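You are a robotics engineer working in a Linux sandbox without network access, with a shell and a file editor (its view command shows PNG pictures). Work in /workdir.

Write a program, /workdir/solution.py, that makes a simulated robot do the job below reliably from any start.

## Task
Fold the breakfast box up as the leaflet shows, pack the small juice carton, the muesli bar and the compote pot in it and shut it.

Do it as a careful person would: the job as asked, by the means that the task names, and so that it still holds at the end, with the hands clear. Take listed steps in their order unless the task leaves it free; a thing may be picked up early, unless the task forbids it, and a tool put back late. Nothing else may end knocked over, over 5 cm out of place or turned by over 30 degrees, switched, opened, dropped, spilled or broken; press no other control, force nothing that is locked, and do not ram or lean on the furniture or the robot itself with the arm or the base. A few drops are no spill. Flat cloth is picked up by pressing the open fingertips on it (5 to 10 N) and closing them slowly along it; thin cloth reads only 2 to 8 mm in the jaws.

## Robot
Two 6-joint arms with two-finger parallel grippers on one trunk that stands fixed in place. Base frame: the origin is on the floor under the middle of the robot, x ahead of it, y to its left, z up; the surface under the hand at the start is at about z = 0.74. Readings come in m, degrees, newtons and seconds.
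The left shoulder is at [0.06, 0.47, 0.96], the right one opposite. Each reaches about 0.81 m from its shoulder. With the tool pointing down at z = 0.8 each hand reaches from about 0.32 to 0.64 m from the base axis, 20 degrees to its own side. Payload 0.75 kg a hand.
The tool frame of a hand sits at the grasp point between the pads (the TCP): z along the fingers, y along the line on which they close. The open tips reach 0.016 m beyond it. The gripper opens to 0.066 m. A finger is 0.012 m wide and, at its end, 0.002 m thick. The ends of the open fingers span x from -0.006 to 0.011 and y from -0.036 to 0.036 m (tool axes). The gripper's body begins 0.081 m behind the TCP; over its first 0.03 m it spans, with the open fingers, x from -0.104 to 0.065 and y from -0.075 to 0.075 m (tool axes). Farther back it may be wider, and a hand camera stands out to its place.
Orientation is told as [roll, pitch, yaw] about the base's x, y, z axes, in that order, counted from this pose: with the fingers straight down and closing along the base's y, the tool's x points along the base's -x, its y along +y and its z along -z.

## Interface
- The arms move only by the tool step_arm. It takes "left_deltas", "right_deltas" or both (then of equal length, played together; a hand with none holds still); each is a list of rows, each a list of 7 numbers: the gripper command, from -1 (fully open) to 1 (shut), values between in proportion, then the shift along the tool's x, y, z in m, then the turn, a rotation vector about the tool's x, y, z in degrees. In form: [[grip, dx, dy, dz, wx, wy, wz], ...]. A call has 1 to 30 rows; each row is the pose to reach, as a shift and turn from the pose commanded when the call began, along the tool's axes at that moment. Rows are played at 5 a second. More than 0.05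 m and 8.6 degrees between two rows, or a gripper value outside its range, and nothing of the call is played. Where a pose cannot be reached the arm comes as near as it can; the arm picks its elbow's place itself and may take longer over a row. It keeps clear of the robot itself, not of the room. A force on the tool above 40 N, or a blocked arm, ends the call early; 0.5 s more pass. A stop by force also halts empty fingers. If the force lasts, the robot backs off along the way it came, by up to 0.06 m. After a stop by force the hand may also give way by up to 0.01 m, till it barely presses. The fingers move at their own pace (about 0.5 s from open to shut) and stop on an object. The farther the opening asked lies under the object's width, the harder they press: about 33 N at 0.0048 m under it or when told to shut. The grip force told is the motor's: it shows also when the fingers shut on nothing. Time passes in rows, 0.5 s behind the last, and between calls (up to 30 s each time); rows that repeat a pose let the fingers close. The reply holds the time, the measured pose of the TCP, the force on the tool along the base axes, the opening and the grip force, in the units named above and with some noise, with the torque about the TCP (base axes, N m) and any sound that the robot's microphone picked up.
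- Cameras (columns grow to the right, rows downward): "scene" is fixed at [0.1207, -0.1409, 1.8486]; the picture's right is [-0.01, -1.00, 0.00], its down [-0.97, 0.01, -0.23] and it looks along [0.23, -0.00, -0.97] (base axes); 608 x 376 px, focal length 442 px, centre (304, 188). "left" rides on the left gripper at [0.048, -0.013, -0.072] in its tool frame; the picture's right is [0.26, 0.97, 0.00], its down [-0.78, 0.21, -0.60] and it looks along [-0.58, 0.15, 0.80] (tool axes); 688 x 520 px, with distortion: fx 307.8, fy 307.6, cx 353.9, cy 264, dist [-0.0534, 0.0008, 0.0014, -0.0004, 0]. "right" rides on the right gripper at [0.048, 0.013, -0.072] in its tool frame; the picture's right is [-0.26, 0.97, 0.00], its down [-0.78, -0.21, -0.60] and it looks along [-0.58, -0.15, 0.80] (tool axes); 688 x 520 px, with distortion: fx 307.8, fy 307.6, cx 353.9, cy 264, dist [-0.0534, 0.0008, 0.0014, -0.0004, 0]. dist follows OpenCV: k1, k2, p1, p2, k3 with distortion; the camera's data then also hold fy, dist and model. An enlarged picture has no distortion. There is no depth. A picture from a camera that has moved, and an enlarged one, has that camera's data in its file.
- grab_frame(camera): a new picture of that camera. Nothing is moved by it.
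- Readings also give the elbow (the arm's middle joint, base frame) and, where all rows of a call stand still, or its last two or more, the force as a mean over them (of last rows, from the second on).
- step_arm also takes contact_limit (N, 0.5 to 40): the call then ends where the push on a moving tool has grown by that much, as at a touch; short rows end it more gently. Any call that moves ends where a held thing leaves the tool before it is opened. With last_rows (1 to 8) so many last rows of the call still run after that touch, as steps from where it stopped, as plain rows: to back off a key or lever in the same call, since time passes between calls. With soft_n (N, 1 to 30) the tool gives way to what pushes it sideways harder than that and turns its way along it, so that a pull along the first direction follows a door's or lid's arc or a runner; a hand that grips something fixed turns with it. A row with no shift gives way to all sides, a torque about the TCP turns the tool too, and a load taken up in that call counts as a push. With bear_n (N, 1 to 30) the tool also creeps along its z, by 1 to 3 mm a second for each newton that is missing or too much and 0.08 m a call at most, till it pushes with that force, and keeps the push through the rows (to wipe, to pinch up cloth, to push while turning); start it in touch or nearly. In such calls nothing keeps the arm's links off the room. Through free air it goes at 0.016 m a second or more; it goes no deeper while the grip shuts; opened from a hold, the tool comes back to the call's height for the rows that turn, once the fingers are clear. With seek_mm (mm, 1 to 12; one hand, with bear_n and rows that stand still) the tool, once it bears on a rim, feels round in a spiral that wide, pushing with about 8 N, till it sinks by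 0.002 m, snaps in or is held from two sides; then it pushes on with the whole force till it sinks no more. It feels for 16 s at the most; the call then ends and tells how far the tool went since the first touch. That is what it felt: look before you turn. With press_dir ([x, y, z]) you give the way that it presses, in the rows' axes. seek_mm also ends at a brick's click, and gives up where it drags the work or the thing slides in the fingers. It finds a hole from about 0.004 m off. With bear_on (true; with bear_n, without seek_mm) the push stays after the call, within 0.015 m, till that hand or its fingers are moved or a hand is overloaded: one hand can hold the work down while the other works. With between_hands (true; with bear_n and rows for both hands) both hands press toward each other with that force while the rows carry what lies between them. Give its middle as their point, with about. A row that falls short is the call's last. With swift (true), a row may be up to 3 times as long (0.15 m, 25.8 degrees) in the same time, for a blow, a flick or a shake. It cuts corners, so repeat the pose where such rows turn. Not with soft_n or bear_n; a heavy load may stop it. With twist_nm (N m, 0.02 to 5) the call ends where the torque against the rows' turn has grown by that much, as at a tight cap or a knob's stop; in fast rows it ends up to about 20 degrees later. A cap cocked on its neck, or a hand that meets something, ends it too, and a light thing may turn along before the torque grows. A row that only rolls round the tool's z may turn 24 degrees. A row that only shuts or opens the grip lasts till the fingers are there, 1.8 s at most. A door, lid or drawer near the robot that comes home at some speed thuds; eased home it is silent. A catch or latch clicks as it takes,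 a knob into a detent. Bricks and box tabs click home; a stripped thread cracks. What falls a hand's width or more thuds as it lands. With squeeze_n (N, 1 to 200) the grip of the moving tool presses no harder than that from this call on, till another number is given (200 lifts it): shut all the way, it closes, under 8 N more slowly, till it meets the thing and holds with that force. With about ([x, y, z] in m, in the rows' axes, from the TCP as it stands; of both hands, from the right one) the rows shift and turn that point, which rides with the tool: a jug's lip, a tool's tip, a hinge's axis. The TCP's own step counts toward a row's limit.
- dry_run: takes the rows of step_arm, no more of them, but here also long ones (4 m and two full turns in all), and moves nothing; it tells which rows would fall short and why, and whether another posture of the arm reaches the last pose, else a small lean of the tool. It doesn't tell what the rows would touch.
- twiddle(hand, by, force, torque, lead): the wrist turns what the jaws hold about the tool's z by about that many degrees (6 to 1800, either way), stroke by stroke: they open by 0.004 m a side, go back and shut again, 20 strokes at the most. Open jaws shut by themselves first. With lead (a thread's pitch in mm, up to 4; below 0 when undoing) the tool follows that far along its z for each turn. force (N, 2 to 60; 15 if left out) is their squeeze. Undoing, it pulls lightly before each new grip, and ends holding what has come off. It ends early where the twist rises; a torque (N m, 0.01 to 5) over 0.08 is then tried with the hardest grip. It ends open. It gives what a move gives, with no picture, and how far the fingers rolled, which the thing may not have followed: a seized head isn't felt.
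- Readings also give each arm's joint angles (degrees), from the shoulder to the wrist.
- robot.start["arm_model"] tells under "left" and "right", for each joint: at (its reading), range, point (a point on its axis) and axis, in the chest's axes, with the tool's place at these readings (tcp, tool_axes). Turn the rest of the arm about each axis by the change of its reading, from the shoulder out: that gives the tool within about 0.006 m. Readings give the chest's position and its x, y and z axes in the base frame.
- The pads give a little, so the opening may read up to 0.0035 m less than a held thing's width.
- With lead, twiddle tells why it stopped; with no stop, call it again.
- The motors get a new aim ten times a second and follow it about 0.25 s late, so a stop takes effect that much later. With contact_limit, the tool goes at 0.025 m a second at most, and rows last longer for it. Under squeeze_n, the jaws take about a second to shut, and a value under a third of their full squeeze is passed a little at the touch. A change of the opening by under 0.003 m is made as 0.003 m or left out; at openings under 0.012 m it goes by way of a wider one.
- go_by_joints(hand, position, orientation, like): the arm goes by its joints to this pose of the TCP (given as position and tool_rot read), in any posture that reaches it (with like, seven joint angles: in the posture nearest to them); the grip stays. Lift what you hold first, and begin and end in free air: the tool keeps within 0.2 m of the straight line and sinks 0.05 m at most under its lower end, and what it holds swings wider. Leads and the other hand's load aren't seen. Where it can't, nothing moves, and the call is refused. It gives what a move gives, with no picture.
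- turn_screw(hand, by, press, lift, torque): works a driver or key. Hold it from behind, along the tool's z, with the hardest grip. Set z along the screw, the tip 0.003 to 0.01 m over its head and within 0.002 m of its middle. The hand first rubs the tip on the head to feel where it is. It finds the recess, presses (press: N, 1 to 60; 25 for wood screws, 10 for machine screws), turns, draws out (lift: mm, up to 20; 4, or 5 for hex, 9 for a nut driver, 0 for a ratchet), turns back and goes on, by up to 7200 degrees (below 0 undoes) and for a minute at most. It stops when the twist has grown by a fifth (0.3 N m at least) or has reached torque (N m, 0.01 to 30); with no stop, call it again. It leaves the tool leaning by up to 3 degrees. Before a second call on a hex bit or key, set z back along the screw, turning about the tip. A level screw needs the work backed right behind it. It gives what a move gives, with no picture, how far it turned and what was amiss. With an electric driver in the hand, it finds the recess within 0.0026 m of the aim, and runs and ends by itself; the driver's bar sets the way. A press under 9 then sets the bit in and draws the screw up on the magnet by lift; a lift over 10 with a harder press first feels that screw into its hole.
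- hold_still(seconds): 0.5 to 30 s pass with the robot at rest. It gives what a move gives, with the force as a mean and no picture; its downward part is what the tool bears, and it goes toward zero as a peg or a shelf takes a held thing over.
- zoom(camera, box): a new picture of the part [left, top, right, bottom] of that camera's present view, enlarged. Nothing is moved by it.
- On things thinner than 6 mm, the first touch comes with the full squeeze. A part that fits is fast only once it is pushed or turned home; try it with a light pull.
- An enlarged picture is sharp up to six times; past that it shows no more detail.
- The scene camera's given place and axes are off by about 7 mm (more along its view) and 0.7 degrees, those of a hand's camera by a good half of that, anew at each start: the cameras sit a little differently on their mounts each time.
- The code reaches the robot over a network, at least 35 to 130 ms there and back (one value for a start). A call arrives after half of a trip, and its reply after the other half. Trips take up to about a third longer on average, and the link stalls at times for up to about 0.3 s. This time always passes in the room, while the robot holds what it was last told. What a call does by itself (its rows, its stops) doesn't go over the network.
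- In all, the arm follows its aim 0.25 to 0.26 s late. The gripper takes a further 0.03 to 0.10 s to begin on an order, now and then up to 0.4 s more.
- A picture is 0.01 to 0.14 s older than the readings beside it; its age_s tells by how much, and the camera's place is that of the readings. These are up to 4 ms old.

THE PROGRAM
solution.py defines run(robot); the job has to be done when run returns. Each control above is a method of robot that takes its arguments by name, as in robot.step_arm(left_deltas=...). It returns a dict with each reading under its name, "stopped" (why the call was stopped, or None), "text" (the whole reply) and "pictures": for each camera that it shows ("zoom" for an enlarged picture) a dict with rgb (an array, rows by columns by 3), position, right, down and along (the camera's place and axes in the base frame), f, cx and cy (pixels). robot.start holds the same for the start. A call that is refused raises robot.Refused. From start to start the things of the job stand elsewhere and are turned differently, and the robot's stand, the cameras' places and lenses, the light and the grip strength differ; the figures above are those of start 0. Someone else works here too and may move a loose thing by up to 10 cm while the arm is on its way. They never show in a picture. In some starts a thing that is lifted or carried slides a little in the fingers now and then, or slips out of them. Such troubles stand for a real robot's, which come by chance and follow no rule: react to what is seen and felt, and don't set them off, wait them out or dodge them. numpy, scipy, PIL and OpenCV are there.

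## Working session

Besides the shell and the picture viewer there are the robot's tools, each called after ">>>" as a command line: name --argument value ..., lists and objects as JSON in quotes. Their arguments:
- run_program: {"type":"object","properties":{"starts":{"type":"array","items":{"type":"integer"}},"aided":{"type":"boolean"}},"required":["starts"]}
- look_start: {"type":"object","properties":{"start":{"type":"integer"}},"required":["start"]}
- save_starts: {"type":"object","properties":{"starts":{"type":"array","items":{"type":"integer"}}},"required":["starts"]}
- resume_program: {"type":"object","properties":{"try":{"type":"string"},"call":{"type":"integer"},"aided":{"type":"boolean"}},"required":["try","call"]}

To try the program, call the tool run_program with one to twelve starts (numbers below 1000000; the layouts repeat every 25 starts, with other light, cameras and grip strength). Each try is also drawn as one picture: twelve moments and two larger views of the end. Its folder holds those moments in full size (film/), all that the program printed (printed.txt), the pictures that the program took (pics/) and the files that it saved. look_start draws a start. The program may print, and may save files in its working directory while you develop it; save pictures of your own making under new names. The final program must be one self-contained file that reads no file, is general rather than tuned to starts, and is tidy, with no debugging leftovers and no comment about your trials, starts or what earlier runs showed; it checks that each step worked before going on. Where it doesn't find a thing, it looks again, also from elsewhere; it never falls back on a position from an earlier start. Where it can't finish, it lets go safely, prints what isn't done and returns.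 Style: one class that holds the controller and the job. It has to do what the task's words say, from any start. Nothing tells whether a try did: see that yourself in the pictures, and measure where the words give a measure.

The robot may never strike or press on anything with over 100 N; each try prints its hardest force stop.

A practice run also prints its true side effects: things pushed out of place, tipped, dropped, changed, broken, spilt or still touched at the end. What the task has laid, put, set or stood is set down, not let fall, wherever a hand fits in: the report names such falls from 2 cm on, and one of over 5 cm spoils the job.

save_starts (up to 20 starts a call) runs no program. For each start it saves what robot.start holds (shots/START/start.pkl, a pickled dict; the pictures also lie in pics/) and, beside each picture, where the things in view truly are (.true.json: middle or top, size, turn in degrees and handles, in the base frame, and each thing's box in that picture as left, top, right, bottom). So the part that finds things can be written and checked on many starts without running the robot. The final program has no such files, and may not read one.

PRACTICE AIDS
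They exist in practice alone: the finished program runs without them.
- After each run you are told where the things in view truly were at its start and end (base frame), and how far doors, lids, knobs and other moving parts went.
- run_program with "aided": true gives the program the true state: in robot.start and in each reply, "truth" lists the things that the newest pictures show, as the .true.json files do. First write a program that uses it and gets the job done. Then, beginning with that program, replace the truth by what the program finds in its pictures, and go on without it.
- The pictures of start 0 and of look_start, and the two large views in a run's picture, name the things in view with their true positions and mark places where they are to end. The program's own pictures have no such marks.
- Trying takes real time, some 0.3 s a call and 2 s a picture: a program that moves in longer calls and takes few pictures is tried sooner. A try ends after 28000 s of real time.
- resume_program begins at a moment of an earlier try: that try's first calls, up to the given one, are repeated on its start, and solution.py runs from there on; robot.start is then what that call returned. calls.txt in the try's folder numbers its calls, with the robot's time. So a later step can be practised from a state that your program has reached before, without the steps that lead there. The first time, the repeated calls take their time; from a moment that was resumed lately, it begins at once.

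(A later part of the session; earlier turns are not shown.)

```bash
cd /workdir; ls dev src; wc -l src/*
```

```text
dev:
__pycache__
a.png
av.py
b.png
b1.png
b2.png
b3.png
base.py
cal1.pkl
cal1.py
cal2.py
ctl.py
cv.py
dry.py
ea.py
ev.py
fake.py
final.py
fr.py
fr2.py
fr3.py
fr4.py
geo.py
last.sh
lay.py
lg.sh
m0.png
m1.png
m2.png
mk.sh
montage.py
ops.py
ov.py
pq.py
rect0.py
show.py
sub.py
t1.py
t2.py
t3.py
t4.py
t5.py
t6.py
v1.py
v2.py
vis.py
wrap.py

src:
p1_geometry.py
p2_vision.py
p3_control.py
p4_job.py
  293 src/p1_geometry.py
  361 src/p2_vision.py
  417 src/p3_control.py
  622 src/p4_job.py
 1693 total
```

```bash
cd /workdir; cat src/p1_geometry.py
```

```text
"""Folds the breakfast box, packs the juice, the bar and the pot in it, and shuts it.

The base frame is in metres. The box frame is in millimetres: its origin is the middle of the box's floor, X points
to the right, Y toward the lid. Where a hand is named, X points to that hand's side. Angles are in degrees.
"""
from itertools import product
from types import SimpleNamespace

import cv2
import numpy as np
from scipy.optimize import least_squares
from scipy.spatial.transform import Rotation

# ---------------------------------------------------------------------------------------------------- the robot

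HANDS = ("left", "right")
SIDE = {"left": -1.0, "right": 1.0}
OTHER = {"left": "right", "right": "left"}
TABLE = 0.74
PLATE = np.array(list(product((-0.2, 0.174), (-0.6, 0.6), (0.79, 0.84))))  # the plate that carries the arms
UP = np.array([0.0, 0.0, 1.0])
DOWNWARD = np.diag([-1.0, 1.0, -1.0])
FLANGE = np.array([[0.0, 0.0, 1.0], [0.0, 1.0, 0.0], [-1.0, 0.0, 0.0]])
UPPER_ARM, FOREARM, WRIST, ELBOW_BEND = 0.3059, 0.300, 0.1998, 11.31
JOINT_RANGE = np.array([[-175, 175], [-104, 70], [14, 176], [-175, 175], [-105, 126], [-175, 175]])
LEAST_BEND = 14  # a straighter wrist has to spin to follow a path
JOINT_LAG = np.array([0.12, 0.73, 0.42, 0.19, 0.24, 0.16])  # how far friction keeps a joint behind its command
JOINT_STIFFNESS = np.array([86.0, 190.0, 190.0, 30.0, 80.0, 8.0])  # N m per radian
TIP = np.array([0.003, 0.0, 0.016])  # between the fingertips, in the tool frame
OPEN = 66.0
# Parts of a hand in mm: x from, x to, y from, y to, behind the tips from, to. A finger's y counts from its pad.
HAND_BLOCKS = [(-20, 20, -75, 75, 92, 120), (25, 65, -26, 26, 88, 115), (-104, -55, -22, 22, 100, 145),
               (-60, -20, -15, 15, 115, 150), (-30, 30, -35, 35, 120, 240)]
# Sections through a finger in mm: behind the tip, x from, x to, thickness.
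FINGER_SECTIONS = [(0, -3, 8.5, 1), (18, -12, 11.5, 9), (36, -20, 14.5, 17), (54, -29, 17.5, 24), (66, -36, 29, 25),
                   (92, -28, 24, 25)]
FINGER_PIECES = 2 * len(FINGER_SECTIONS) - 2


def turn(vector):
    return Rotation.from_rotvec(vector, degrees=True).as_matrix()


def turn_of(matrix):
    return Rotation.from_matrix(matrix).as_rotvec(degrees=True)


def about(axis, angle):
    """Rotation about x, y or z (0, 1, 2); an array of angles gives an array of matrices."""
    angle = np.radians(angle)
    i, j = (axis + 1) % 3, (axis + 2) % 3
    matrix = np.zeros(np.shape(angle) + (3, 3))
    matrix[..., axis, axis] = 1
    matrix[..., i, i] = matrix[..., j, j] = np.cos(angle)
    matrix[..., j, i] = np.sin(angle)
    matrix[..., i, j] = -np.sin(angle)
    return matrix


def cos(angle):
    return np.cos(np.radians(angle))


def sin(angle):
    return np.sin(np.radians(angle))


def angle_of(x, y):
    return np.degrees(np.arctan2(y, x))


def wrap(angle):
    return (angle + 180) % 360 - 180


def unit(vector):
    return vector / (np.linalg.norm(vector, axis=-1, keepdims=True) + 1e-12)


def shoulder(hand):
    return np.array([0.06, -0.47 * SIDE[hand], 0.96])


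def arm(hand, q):
    """TCP, tool axes, elbow and wrist at these joint angles."""
    waist = about(2, SIDE[hand] * q[0])
    elbow = shoulder(hand) + waist @ about(1, q[1] + ELBOW_BEND)[:, 2] * UPPER_ARM
    forearm = waist @ about(1, q[1] + q[2] - 90)
    wrist = elbow + forearm[:, 0] * FOREARM
    axes = forearm @ about(0, SIDE[hand] * q[3]) @ about(1, q[4]) @ about(0, SIDE[hand] * q[5]) @ FLANGE
    return wrist + axes[:, 2] * WRIST, axes, elbow, wrist


def tip_pose(hand, q):
    tcp, axes = arm(hand, q)[:2]
    return tcp + axes @ TIP, axes


def joints_for(hand, tcp, axes, near=None):
    """Joint angles for a pose of the TCP, with the wrist bent the usual way unless near is closer to the other."""
    reach = tcp - axes[:, 2] * WRIST - shoulder(hand)
    span = np.linalg.norm(reach)
    if not 0.05 < span < UPPER_ARM + FOREARM - 1e-4:
        raise RuntimeError(f"a place is out of the {hand} hand's reach")
    heading, rise = angle_of(*reach[:2]), angle_of(np.hypot(*reach[:2]), reach[2])
    upper = 90 - rise - np.degrees(np.arccos((UPPER_ARM ** 2 + span ** 2 - FOREARM ** 2) / (2 * UPPER_ARM * span)))
    fore = np.degrees(np.arccos((FOREARM ** 2 + span ** 2 - UPPER_ARM ** 2) / (2 * FOREARM * span))) - rise
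    rest = (about(2, heading) @ about(1, fore)).T @ axes @ FLANGE.T
    roll, spin = angle_of(-rest[2, 0], rest[1, 0]), angle_of(rest[0, 2], rest[0, 1])
    bend, side = np.degrees(np.arccos(np.clip(rest[0, 0], -1, 1))), SIDE[hand]
    both = [np.array([side * heading, upper - ELBOW_BEND, fore - upper + ELBOW_BEND + 90, side * wrap(roll + flip),
                      cos(flip) * bend, side * wrap(spin + flip)]) for flip in (0, 180)]
    return both[0] if near is None else min(both, key=lambda q: np.abs(q - near).sum())


def jacobian(hand, q):
    tcp, axes, elbow, wrist = arm(hand, q)
    waist = about(2, SIDE[hand] * q[0])
    forearm = waist @ about(1, q[1] + q[2] - 90) @ about(0, SIDE[hand] * q[3])
    spins = np.array([SIDE[hand] * UP, waist[:, 1], waist[:, 1], SIDE[hand] * forearm[:, 0], forearm[:, 1],
                      SIDE[hand] * axes[:, 2]])
    levers = tcp + axes @ TIP - np.array([shoulder(hand), shoulder(hand), elbow, wrist, wrist, wrist])
    return np.c_[np.cross(spins, levers), spins].T


def sag(hand, q):
    """How far the arm's weight draws the joints from their commands."""
    _, axes, elbow, wrist = arm(hand, q)
    ahead = about(2, SIDE[hand] * q[0])[:, 0]
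    masses = np.array([0.8, 0.35, 0.4, 0.8])
    places = np.array([(shoulder(hand) + 2 * elbow) / 3, (elbow + wrist) / 2, 0.2 * elbow + 0.8 * wrist,
                       wrist + axes @ [-0.017, 0, 0.088]])
    return np.array([0, 1.42 * masses @ (places - shoulder(hand)) @ ahead,
                     1.2 * masses[1:] @ (places[1:] - elbow) @ ahead, 0, 0, 0])


def hand_pieces(gap):
    """The eight corners of each convex piece of a hand, from the tip along the tool's axes; the fingers come first."""
    pieces = [[(x, side * (gap / 2 + y), -back) for back, x0, x1, thick in pair for x in (x0, x1) for y in (0, thick)]
              for pair in zip(FINGER_SECTIONS, FINGER_SECTIONS[1:]) for side in (1, -1)]
    pieces += [list(product(block[:2], block[2:4], (-block[4], -block[5]))) for block in HAND_BLOCKS]
    return np.array(pieces) / 1000 - [TIP[0], 0, 0]


def hand_points(gap):
    pieces = hand_pieces(gap)
    return np.unique((pieces[:, None] + pieces[:, :, None]).reshape(-1, 3) / 2, axis=0)


def arm_pieces(hand, q):
    cube = np.array(list(product((-0.032, 0.032), repeat=3)))
    ends = (shoulder(hand) - 0.1 * UP, shoulder(hand), *arm(hand, q)[2:])
    return [np.r_[a + cube, b + cube] for a, b in zip(ends, ends[1:])]


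def headroom(tip, axes, gap):
    """How far (mm) the hand keeps from the robot's plate and, its fingertips aside, from the table."""
    pieces = hand_pieces(gap) @ axes.T + tip
    return 1000 * min(pieces[4:, :, 2].min() - TABLE - 0.003, (pieces - PLATE[-1])[..., ::2].max(2).min() - 0.003)


def clearance(tip, axes, gap, obstacles):
    """How far (mm) the hand keeps from these points, the plate and the table."""
    pieces, points = hand_pieces(gap), (obstacles - tip) @ axes
    apart = np.maximum(pieces.min(1)[:, None] - points, points - pieces.max(1)[:, None]).max(2)
    room = min(headroom(tip, axes, gap), 1000 * (tip[2] - TABLE))
    return min(1000 * apart.min(), room) if room > 0 else room - 100


# ---------------------------------------------------------------------------------------------------- the things

CARD = 1.6
GOODS = {"bar": (100, 40, 18), "juice": (105, 47, 33), "pot": (58, 58, 35)}


def blank_panels():
    """Each panel of the blank: its parent, the axis and sense of its fold, where its crease lies, and its outline."""
    def rectangle(x0, x1, y0, y1):
        return [(x0, y0), (x1, y0), (x1, y1), (x0, y1)]

    ear = [(103.5, 61), (154.5, 61.3), (158.3, 65), (158.3, 99.5), (133, 113.5), (103.5, 115.5)]
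    wing = [(98, 119.3), (106, 120.5), (114, 124.5), (122.5, 131), (131, 140.5), (139, 152.5), (147.5, 167.5),
            (147.5, 209.3), (98, 227)]
    tuck = [(93.6, 231.1), (93.6, 262), (91.9, 270.6), (87.2, 277.8), (80, 282.5), (71.6, 284.2)]
    panels = {"floor": (None, 0, 0, 0, rectangle(-105.7, 105.7, -58.5, 58.5)),
              "front": ("floor", 0, -1, -58.5, rectangle(-103.5, 103.5, -117.3, -58.5)),
              "back": ("floor", 0, 1, 58.5, rectangle(-103.5, 103.5, 58.5, 116.5)),
              "lid": ("back", 0, 1, 116.5, rectangle(-98, 98, 116.5, 231.1)),
              "tuck": ("lid", 0, 1, 231.1, tuck + [(-x, y) for x, y in tuck[::-1]])}
    for hand, side in SIDE.items():
        for name, parent, outline in (("front ear", "front", [(x, -y) for x, y in ear]), ("back ear", "back", ear),
                                      ("wing", "lid", wing), ("outer", "floor", rectangle(105.7, 163.7, -59.7, 59.7)),
                                      ("ridge", f"{hand} outer", rectangle(163.7, 168.6, -56.8, 56.8)),
                                      ("inner", f"{hand} ridge",
                                       [(168.6, -56.6), (226, -54.2), (226, 54.2), (168.6, 56.6)])):
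            panels[f"{hand} {name}"] = (parent, 1, -side, side * outline[0][0], [(side * x, y) for x, y in outline])
    return panels


PANELS = blank_panels()
NAMES = list(PANELS)
STATE = ["x", "y", "yaw"] + NAMES[1:]  # the box's place in mm, its heading and the angles of its creases
SLOTS = [[(side * x, end * y) for x, y in ((100, 18.8), (100, 43.3), (103.7, 43.3), (103.7, 18.8))]
         for side in (1, -1) for end in (1, -1)]


def panel_map():
    """The number of the panel at each half millimetre of the flat blank, or -1."""
    image = np.full((1200, 1200), -1, np.int16)
    for outline, number in [(panel[4], k) for k, panel in enumerate(PANELS.values())] + [(slot, -1) for slot in SLOTS]:
        cv2.fillPoly(image, [np.round((np.array(outline) + 300) * 2).astype(np.int32)], number)
    return image


PANEL_MAP = panel_map()


def panel_at(points):
    index = np.clip(points[..., :2] * 2 + 600.5, 0, 1199).astype(np.int32)
    return PANEL_MAP[index[..., 1], index[..., 0]]


def blank_edges(step=5.0):
    """Points along the cut edges and creases: panel, place, direction (card to the left) and whether on a crease."""
    rows = []
    for outline, number in [(panel[4], k) for k, panel in enumerate(PANELS.values())] + [(slot, 0) for slot in SLOTS]:
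        parent, axis, _, crease, _ = PANELS[NAMES[number]]
        corners = np.c_[outline, np.zeros(len(outline))]
        for a, b in zip(corners, np.roll(corners, -1, 0)):
            count = round(np.linalg.norm(b - a) / step)
            along = unit(b - a)
            if panel_at((a + b) / 2 + np.cross(UP, along)) != number:
                along = -along
            if parent or outline in SLOTS:
                folds = a[1 - axis] == b[1 - axis] == crease
                rows += [(number, a + (b - a) * (k + 0.5) / count, along, folds) for k in range(count)]
    panel, place, along, folds = map(np.array, zip(*rows))
    outward = np.cross(along, UP)
    bare = (panel_at(place + outward) < 0) & (panel_at(place + 2.8 * outward) < 0)
    return SimpleNamespace(panel=panel, place=place, along=along, folds=folds, bare=bare)


EDGES = blank_edges()
GRID = np.array(list(product(range(-222, 223, 12), range(-114, 283, 12), [0.0])))
GRID = GRID[panel_at(GRID) >= 0]


def carried_by(*creases):
    """Which panels move with these creases."""
    moving = set(creases)
    for name, panel in PANELS.items():
        if panel[0] in moving:
            moving.add(name)
    return np.array([name in moving for name in NAMES])


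def panel_frames(states):
    """Axes and origins (mm, base frame) that take points of the flat blank to their places: states by panels."""
    states = np.atleast_2d(states)
    axes, origins = [about(2, states[:, 2])], [np.c_[states[:, :2], np.full(len(states), TABLE * 1000 + CARD / 2)]]
    for k, (parent, axis, sense, crease, _) in enumerate(list(PANELS.values())[1:]):
        above = NAMES.index(parent)
        axes.append(axes[above] @ about(axis, sense * states[:, 3 + k]))
        origins.append(origins[above] + (axes[above] - axes[-1])[..., 1 - axis] * crease)
    return np.stack(axes, 1), np.stack(origins, 1)


def placed(frames, panel, points):
    """Points of the flat blank in the base frame (m): states by points."""
    return (np.einsum("spij,pj->spi", frames[0][:, panel], points) + frames[1][:, panel]) / 1000


def box_points(state):
    return placed(panel_frames(state), np.r_[panel_at(GRID), EDGES.panel[::3]], np.r_[GRID, EDGES.place[::3]])[0]


def article_points(name, article):
    shares = np.array(list(product(np.linspace(-0.5, 0.5, 9), np.linspace(-0.5, 0.5, 5), (0.5, 1))))
    if name == "pot":
        shares[:, :2] = unit(shares[:, :2]) * np.abs(shares[:, :2]).max(1, keepdims=True)
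    return shares * GOODS[name] @ about(2, article.yaw).T / 1000 + np.r_[article.place, TABLE]


def leaflet_points(place):
    return on_leaflet(place[None], *np.mgrid[-210:211:15, 0:301:15].reshape(2, -1))[0]


def on_leaflet(places, across, up):
    """Points (m) on the face of the leaflet, which leans back: places by points."""
    points = np.c_[across, up * cos(62), up * sin(62)] @ about(2, places[:, 2]).transpose(0, 2, 1)
    return (points + places[:, None] * [1, 1, 0]) / 1000 + TABLE * UP
```

```bash
cd /workdir; cat src/p2_vision.py
```

```text
# ---------------------------------------------------------------------------------------------------- pictures

DIRECTIONS = 12


def make_view(picture):
    left, _, right = np.linalg.svd(np.array([picture["right"], picture["down"], picture["along"]], float).T)
    rgb = np.asarray(picture["rgb"], np.float32)
    gray = np.log(cv2.GaussianBlur(rgb.mean(2), (0, 0), 0.8) + 8)
    return SimpleNamespace(rgb=rgb, gray=gray, grain=np.median(np.abs(np.gradient(gray, axis=1))[gray >= np.median(gray)]),
                           place=np.array(picture["position"], float), axes=left @ right, dist=picture.get("dist"),
                           focal=np.array([picture["f"], picture.get("fy", picture["f"])]),
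                           centre=np.array([picture["cx"], picture["cy"]]) - 0.5,
                           free=np.ones(rgb.shape[:2], np.uint8), maps={})


def lens(view, points):
    """Pixels of points given in the camera's frame; what lies behind the camera falls outside the picture."""
    depth = np.maximum(points[..., 2], 1e-3)
    x, y = points[..., 0] / depth, points[..., 1] / depth
    if view.dist is not None:
        k1, k2, p1, p2, k3 = view.dist
        x, y = np.clip(x, -2, 2), np.clip(y, -2, 2)
        r = np.minimum(x * x + y * y, 4)
        x, y = x * k + 2 * p1 * x * y + p2 * (r + 2 * x * x), y * k + p1 * (r + 2 * y * y) + 2 * p2 * x * y
    return np.stack([x, y], -1) * view.focal + view.centre


def pixels(view, points):
    return lens(view, (points - view.place) @ view.axes)


def frame_around(view, points):
    """The part of the picture (left, top, right, bottom) that holds these points with some room around them."""
    at, size = pixels(view, points), np.array(view.gray.shape[::-1])
    half = size / 2 * min(((np.ptp(at, axis=0) + 36) / size).max(), 1)
    middle = np.clip((at.min(0) + at.max(0)) / 2, half, size - half)
    return np.r_[middle - half, middle + half].astype(int).tolist()


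def sample(image, at, border=cv2.BORDER_REPLICATE):
    at = np.clip(at, -9999, 9999).astype(np.float32)
    return cv2.remap(image, at[..., 0], at[..., 1], cv2.INTER_LINEAR, borderMode=border)


def is_free(view, at):
    return sample(view.free, at, cv2.BORDER_CONSTANT) > 0


def hide(view, pieces, margin):
    """Marks what these convex bodies cover, and the picture's rim, as not to be used."""
    covered = np.zeros_like(view.free)
    covered[[0, -1]] = covered[:, [0, -1]] = 1
    share = np.linspace(0, 0.5, 4)[:, None, None, None]
    for corners in pieces:
        points = ((corners[:, None] * share + corners * (1 - share)).reshape(-1, 3) - view.place) @ view.axes
        points = points[points[:, 2] > 0.012]
        if len(points) > 2:
            hull = cv2.convexHull(np.clip(lens(view, points), -9999, 9999).astype(np.int32))
            cv2.fillConvexPoly(covered, hull, 1)
            cv2.polylines(covered, [hull], True, 1, 2 * margin)
    view.free[cv2.dilate(covered, np.ones((5, 5), np.uint8)) > 0] = 0


def edge_maps(view, reach):
    """For each direction, how much more than around it a pixel has an edge within reach (pixels)."""
    if 0 not in view.maps:
        gx, gy = (cv2.Sobel(view.gray, cv2.CV_32F, 1 - k, k) / 8 for k in (0, 1))
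        thin = cv2.Canny((gx * 4000).astype(np.int16), (gy * 4000).astype(np.int16), 28, 56, L2gradient=True) > 0
        power = gx * gx + gy * gy
        strength, heading = thin * view.free * power / (power + 0.025 ** 2), angle_of(gy, -gx)
        view.maps[0] = [strength * np.clip(1.8 - np.abs((heading - k * 180 / DIRECTIONS + 90) % 180 - 90) / 12, 0, 1)
                        for k in range(DIRECTIONS)]
    if reach not in view.maps:
        near = [cv2.blur(cv2.dilate(edges, np.ones((reach | 1, reach | 1), np.uint8)), (reach | 1, reach | 1))
                for edges in view.maps[0]]
        view.maps[reach] = np.array([(a - 0.8 * cv2.blur(a, (4 * reach + 17,) * 2)) * view.free for a in near])
    return view.maps[reach]


def unhidden(view, frames, points):
    """Whether no panel of the box lies between the camera and these points: states by points."""
    seen = np.ones(points.shape[:2], bool)
    for k in range(len(NAMES)):
        axes, origin = frames[0][:, k], frames[1][:, k, None]
        eye, end = (view.place * 1000 - origin) @ axes, (points * 1000 - origin) @ axes
        behind = end[..., 2] * np.sign(eye[..., 2]) < -1.2
        share = end[..., 2:] / np.where(behind[..., None], end[..., 2:] - eye[..., 2:], 1)
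        seen &= ~(behind & (panel_at(end + share * (eye - end)) == k))
    return seen


def edge_pixels(view, frames, chosen):
    """Where the chosen edge points are, where they show, and their directions in the picture."""
    points = placed(frames, EDGES.panel[chosen], EDGES.place[chosen])
    at = pixels(view, points)
    return points, at, pixels(view, placed(frames, EDGES.panel[chosen], (EDGES.place + EDGES.along)[chosen])) - at


def edge_weights(view, states, frames, chosen, points, along):
    """How much each edge point counts: not if hidden, little on a flat crease or where it is seen end on."""
    fold = np.abs(states[:, 2 + EDGES.panel[chosen]])
    length = np.linalg.norm(along, axis=-1) * np.linalg.norm(points - view.place, axis=-1) * 1000 / view.focal[0]
    return (unhidden(view, frames, points) * np.minimum(length, 1)
            * np.where(EDGES.folds[chosen], np.clip(fold / 80, 0.2, 0.7), 1))


def edge_support(view, at, along, slack):
    """How far the picture bears out edges at these pixels in these directions, within slack (radians)."""
    maps = edge_maps(view, min((3, 5, 9, 15, 25), key=lambda reach: abs(reach - 2 * slack * view.focal[0])))
    direction = np.round(angle_of(along[..., 0], along[..., 1]) * DIRECTIONS / 180).astype(int) % DIRECTIONS
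    column, row = (np.clip(at[..., k] + 0.5, 0, maps.shape[2 - k] - 1).astype(int) for k in (0, 1))
    return maps[direction, row, column]


def edge_score(views, states, chosen, slack, rigid=False):
    """How well the chosen edges lie on edges of the pictures, within slack (mm), for each of the states."""
    total, frames = 0, panel_frames(states)
    for view in views:
        points, at, along = edge_pixels(view, frames, chosen)
        some = slice(len(states) // 2, len(states) // 2 + 1) if rigid else slice(None)
        weight = edge_weights(view, states[some], [f[some] for f in frames], chosen, points[some], along[some])
        distance = np.linalg.norm(frames[1][len(states) // 2, 0] - view.place * 1000)
        total = total + (edge_support(view, at, along, slack / distance) * weight).sum(1)
    return total


def nearest_edges(view, at, normal, reach, signed=False):
    """Offsets (pixels) along the normals to the edges next to these pixels, and whether there is one."""
    steps = np.arange(-reach - 1, reach + 1.01, 0.5)
    line = at[:, None] + steps[:, None] * normal[:, None]
    beside = (normal[:, ::-1] * [-1.4, 1.4])[:, None]
    slope = -2 * np.gradient(sum(sample(view.gray, line + k * beside) for k in range(-2, 3)) / 5, axis=1)
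    slope = (slope if signed else np.abs(slope)) * is_free(view, line)
    before, here, after = slope[:, :-2], slope[:, 1:-1], slope[:, 2:]
    merit = np.minimum(here, 0.05 + 0.15 * here) * np.exp(-0.5 * (steps[1:-1] / reach) ** 2)
    merit[(here < before) | (here < after) | (here < 2.5 * view.grain)] = 0
    best = np.arange(len(at)), merit.argmax(1)
    curve = np.minimum(before[best] - 2 * here[best] + after[best], -1e-9)
    return steps[best[1] + 1] + 0.25 * np.clip((before[best] - after[best]) / curve, -1, 1), merit[best] > 0


def robust_step(slopes, offsets, reach, prior, pull, noise):
    """The change that explains most offsets, held by a prior that pulls toward pull; also its information matrix."""
    change = np.zeros(len(pull))
    for spread in np.geomspace(reach, max(reach / 8, noise), 6):
        weight = (2 * spread * (1 + ((offsets - slopes @ change) / spread) ** 2)) ** -2
        information = slopes.T @ (slopes * weight[:, None])
        change = np.linalg.solve(information + np.diag(prior), slopes.T @ (weight * offsets) + prior * pull)
    return change, information


def shown_edges(view, states, frames):
    """Of the edge points that show in the first state: their pixels in each state, their directions and weights."""
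    every = np.arange(len(EDGES.panel))
    points, at, along = edge_pixels(view, frames, every)
    weight = edge_weights(view, states[:1], [part[:1] for part in frames], every, points[:1], along[:1])[0]
    shown = (weight > 0.35) & is_free(view, at[:1])[0]
    return at[:, shown], along[0, shown], weight[shown]


def edge_tally(view, state):
    """How much edge should show in this picture, and how much of it does. Edges that cover each other count once."""
    frames = panel_frames(state)
    (at,), along, weight = shown_edges(view, state[None], frames)
    heading, apart = unit(along), at[:, None] - at
    covering = ((np.abs((apart * heading[:, ::-1] * [1, -1]).sum(2)) < 3.5) & (np.abs(heading @ heading.T) > 0.94)
                & (np.abs((apart * heading).sum(2)) <= 2.5 * np.linalg.norm(along, axis=1)))
    weight = weight / covering.sum(1)
    return weight.sum(), weight @ edge_support(view, at, along, 2 / np.linalg.norm(frames[1][0, 0] - view.place * 1000))


def refine_box(views, expected, leeway):
    """Fits the whole state to the edges; tells also how unsure each value is and how well the pictures bear it out."""
    state = expected
    for reach in (7, 4, 2.5):
        states = np.vstack([state, state + 0.01 * np.eye(len(state))])
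        frames = panel_frames(states)
        slopes, offsets = [np.zeros((0, len(state)))], [np.zeros(0)]
        for view in views:
            at, along, _ = shown_edges(view, states, frames)
            if along.size:
                normal = unit(along[:, ::-1] * [1, -1])
                offset, found = nearest_edges(view, at[0], normal, reach)
                slopes.append((((at[1:] - at[0]) * normal).sum(2).T / 0.01)[found])
                offsets.append(offset[found])
        change, information = robust_step(np.vstack(slopes), np.concatenate(offsets), reach, leeway ** -2.0,
                                          expected - state, 1.5)
        state = state + change
    shown, found = np.sum([edge_tally(view, state) for view in views], 0)
    return SimpleNamespace(state=state, share=found / (shown + 10), merit=found - 0.3 * shown,
                           unsure=np.sqrt(np.diag(np.linalg.inv(information + np.diag(leeway ** -2.0)))))


def search_place(score, state, shift, swing):
    """The place and heading within shift (mm) and swing of the state's that scores best, from coarse to fine."""
    step, seeds = min(max(shift / 6, 3.0), 14.0), [state]
    while True:
        moves = np.arange(-np.ceil(shift / step), np.ceil(shift / step) + 1) * step
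        turns = np.arange(-np.ceil(swing / step * 3), np.ceil(swing / step * 3) + 1) * step / 3
        grid = np.zeros((len(moves) ** 2, len(state)))
        grid[:, :2] = list(product(moves, moves))
        groups = [seed + grid + np.eye(len(state))[2] * angle for seed in seeds for angle in turns]
        if len(grid) < 200:
            groups = [np.vstack(groups[k:k + len(turns)]) for k in range(0, len(groups), len(turns))]
        scores = np.concatenate([score(group, step) for group in groups])
        states, seeds = np.vstack(groups), []
        if step <= 3:
            return states[scores.argmax()]
        for _ in range(10 if step > 8 else 3):
            seeds.append(states[scores.argmax()])
            scores[(np.abs(states - seeds[-1])[:, :3] * [1, 1, 3]).max(1) < 1.5 * step] = -np.inf
        shift, swing, step = step, step / 3, step / 2


def search_box(views, state, panels, shift, swing):
    chosen = np.flatnonzero(panels[EDGES.panel])
    return search_place(lambda states, step: edge_score(views, states, chosen[::4 if step > 6 else 2], 0.8 * step, True),
                        state, shift, swing)


def search_crease(views, state, name, low, high, panels):
    """The states with the likeliest angles for this crease, judged by these panels, and their scores."""
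    states = np.tile(state, (int((high - low) / 2) + 2, 1))
    states[:, STATE.index(name)] = np.linspace(low, high, len(states))
    scores = sum(edge_score(views, states, np.flatnonzero(panels[EDGES.panel]), slack) for slack in (2, 5))
    peaks = [k for k in np.argsort(-scores) if k == max(k - 4, 0) + scores[max(k - 4, 0):k + 5].argmax()]
    return [(scores[k], states[k]) for k in peaks[:3]]


def track_box(views, state, creases, shift):
    """Finds the box within shift (mm) of the state's place, with these creases anywhere in their ranges."""
    for reach in (shift, 12):
        state = search_box(views, state, ~carried_by(*creases), reach, min(0.6 * reach, 40))
    guesses = [(0, state)]
    names = [name for name in NAMES if name in creases]
    for k, name in enumerate(names):
        panels = carried_by(name) & ~carried_by(*names[k + 1:])
        guesses = sorted(((before + score, better) for before, guess in guesses
                          for score, better in search_crease(views, guess, name, *creases[name], panels)),
                         key=lambda guess: -guess[0])[:9]
    leeway = np.array([4, 4, 4] + [6 if name in creases else 2 for name in NAMES[1:]])
    return max((refine_box(views, guess, leeway) for _, guess in guesses), key=lambda fit: fit.merit)


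def sight_blank(view, axes, origin, reaches):
    """Fits the flat blank's axes and origin in the camera's frame, starting from these."""
    flat, along = (EDGES.place[EDGES.bare] + CARD * UP) / 1000, EDGES.along[EDGES.bare]
    first_axes, first_origin = axes, origin
    for reach in reaches:
        points = flat @ axes.T + origin
        at = lens(view, points)
        normal = unit((lens(view, points + 1e-4 * along @ axes.T) - at)[:, ::-1] * [-1, 1])
        shown = is_free(view, at[None])[0]
        offset, found = nearest_edges(view, at, normal, reach, signed=True)
        points, at, normal, offset = (a[shown & found] for a in (points, at, normal, offset))
        if len(at) < 12:
            return None
        middle = points.mean(0)
        moves = list(np.eye(3)) + [np.cross(axis, points - middle) for axis in np.eye(3)]
        slopes = np.array([((lens(view, points + 1e-5 * move) - at) * normal).sum(1) / 1e-5 for move in moves]).T
        back = first_axes @ axes.T
        pull = np.r_[back @ (middle - origin) + first_origin - middle, np.radians(turn_of(back))]
        change, information = robust_step(slopes, offset, reach, np.repeat([0.03, 0.1], 3) ** -2, pull, 0.5)
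        rotation = turn(np.degrees(change[3:]))
        axes, origin = rotation @ axes, rotation @ (origin - middle) + middle + change[:3]
    hits = (np.abs(offset - slopes @ change) < 1.2).sum()
    return SimpleNamespace(axes=axes, origin=origin, middle=middle, information=information, hits=hits,
                           share=hits / shown.sum())


def plane_pixels(view, xs, ys, height):
    return pixels(view, np.stack(np.meshgrid(xs, ys, [height]), -1)[:, :, 0])


def tint(view, name):
    """How much each pixel has the colour of this article: green, orange or red."""
    usable = view.rgb[view.free > 0]
    pale = usable[(np.ptp(usable, axis=1) < 0.42 * usable.max(1)) & (usable.sum(1) >= np.median(usable.sum(1)))]
    white = np.median(pale, 0) + 1 if len(pale) else np.ones(3)
    red, green, blue = np.moveaxis(cv2.GaussianBlur(view.rgb, (0, 0), 0.6) * (white.mean() / white), -1, 0)
    if name == "bar":
        return np.clip((green - np.maximum(red, blue)) / (green + 12) / 0.08 - 0.5, 0, 1).astype(np.float32)
    hue = (green - blue) / np.maximum(red - blue, 1)
    hue = np.where(view.rgb[..., 0] > 225, np.minimum(hue, 0.6), hue)  # orange that is lit too brightly looks yellow
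    fits = np.interp(hue, *(([0.1, 0.22], [1, 0]) if name == "pot" else ([0.1, 0.22, 0.62, 0.76], [0, 1, 1, 0])))
    return (fits * np.clip((red - blue) / (red + 12) / 0.15 - 2, 0, 1)).astype(np.float32)


def article_patterns(name, yaw, foot, cell):
    """In the plane of an article's top: where its colour is due (above 0) and where not, and the same for brightness."""
    length, width, _ = GOODS[name]
    half = int((np.hypot(length, width) / 2 + 14 + np.abs(foot).max()) / cell)
    x, y = np.meshgrid(*[np.arange(-half, half + 1) * cell] * 2)

    def outside(share):
        dx, dy = x - share * foot[0], y - share * foot[1]
        u, v = dx * cos(yaw) + dy * sin(yaw), dy * cos(yaw) - dx * sin(yaw)
        edge = np.hypot(u, v) - 28 if name == "pot" else np.maximum(np.abs(u) - length / 2, np.abs(v) - width / 2)
        return u, v, edge

    def spread(area):
        return (area / area.sum()).astype(np.float32)

    u, v, edge = outside(0)
    top = np.clip(0.5 - edge / cell, 0, 1)
    body = edge if name == "pot" else np.min([outside(share)[2] for share in np.linspace(0, 1, 5)], 0)
    around = spread(np.clip(body / cell + 0.5, 0, 1) * (body < 14))
    colour = spread(top) - 1.5 * around
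    if name == "juice":
        white = top * (u > -19.5) * ((v < 1) | (v > 19))
        colour = spread(top * (u < -19.5) + 0.4 * (1 - top) * (body < 0)) - 0.7 * spread(white) - around
    return colour, spread(top * (edge > -14)) - spread((1 - top) * (edge < 14)), spread(top)


def find_article(view, name, low, high, cell):
    """The best match for an article with its middle between these corners, on a grid of this many mm."""
    height, rim = GOODS[name][2], int(110 / cell)
    xs, ys = (np.arange(-rim, (b - a) * 1000 / cell + rim) * cell / 1000 + a for a, b in zip(low, high))
    at = plane_pixels(view, xs, ys, TABLE + height / 1000)
    free = is_free(view, at).astype(np.float32)
    colour, red = sample(tint(view, name), at) * free, sample(view.rgb[..., 0], at) * free
    bright = np.clip(red / (cv2.dilate(cv2.blur(red, (int(15 / cell),) * 2), np.ones((rim, rim))) + 1) * 2.5 - 1, 0, 1)
    if name != "juice":
        disc = cv2.getStructuringElement(cv2.MORPH_ELLIPSE, (int(24 / cell) | 1,) * 2)
        colour = cv2.morphologyEx(colour, cv2.MORPH_CLOSE, disc)

    def match(yaw, middle):
        foot = (view.place[:2] - middle) * height / (view.place[2] - TABLE)
        coloured, lit, top = article_patterns(name, yaw, foot, cell)
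        scores = cv2.filter2D(colour, -1, coloured)
        if name == "juice":
            scores *= 0.6 + 0.8 * cv2.filter2D(bright, -1, lit)
        _, score, _, (column, row) = cv2.minMaxLoc(scores[rim:-rim, rim:-rim])
        shown = (cv2.getRectSubPix(free, top.shape, (column + rim, row + rim)) * top).sum()
        return SimpleNamespace(place=np.array([xs[column + rim], ys[row + rim]]), yaw=yaw, score=score, shown=shown)

    best = match(0, np.add(low, high) / 2)
    if name != "pot":
        for turns in (np.arange(0, 360, 20), np.arange(0, 360, 15), np.arange(-9, 10, 3), (-1.5, 0, 1.5)):
            best = max([match(best.yaw + angle, best.place) for angle in turns], key=lambda found: found.score)
    return best


def find_leaflet(view):
    """The place (mm) and heading of the leaflet's foot, found by its outline and its grid, or None."""
    shares = np.linspace(0.02, 0.98, 20)
    lines = ([(420 * share - 210, up, 1, 0) for up in (0, 92, 178, 263, 297) for share in shares]
             + [(across, 263 * share, 0, 1) for across in (-210, -68, 68, 210) for share in shares])
    across, up, rightward, upward = np.transpose(lines)

    def score(places, step):
        at = pixels(view, on_leaflet(places, across, up))
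        along = pixels(view, on_leaflet(places, across + rightward, up + upward)) - at
        return edge_support(view, at, along, (step + 2) / 1000 / np.linalg.norm(view.place - [0.7, 0.1, 0.87])).mean(1)

    place = search_place(score, np.array([620.0, 80, -90]), 200, 20)
    return place if score(place[None], 3)[0] > 0.22 else None
```

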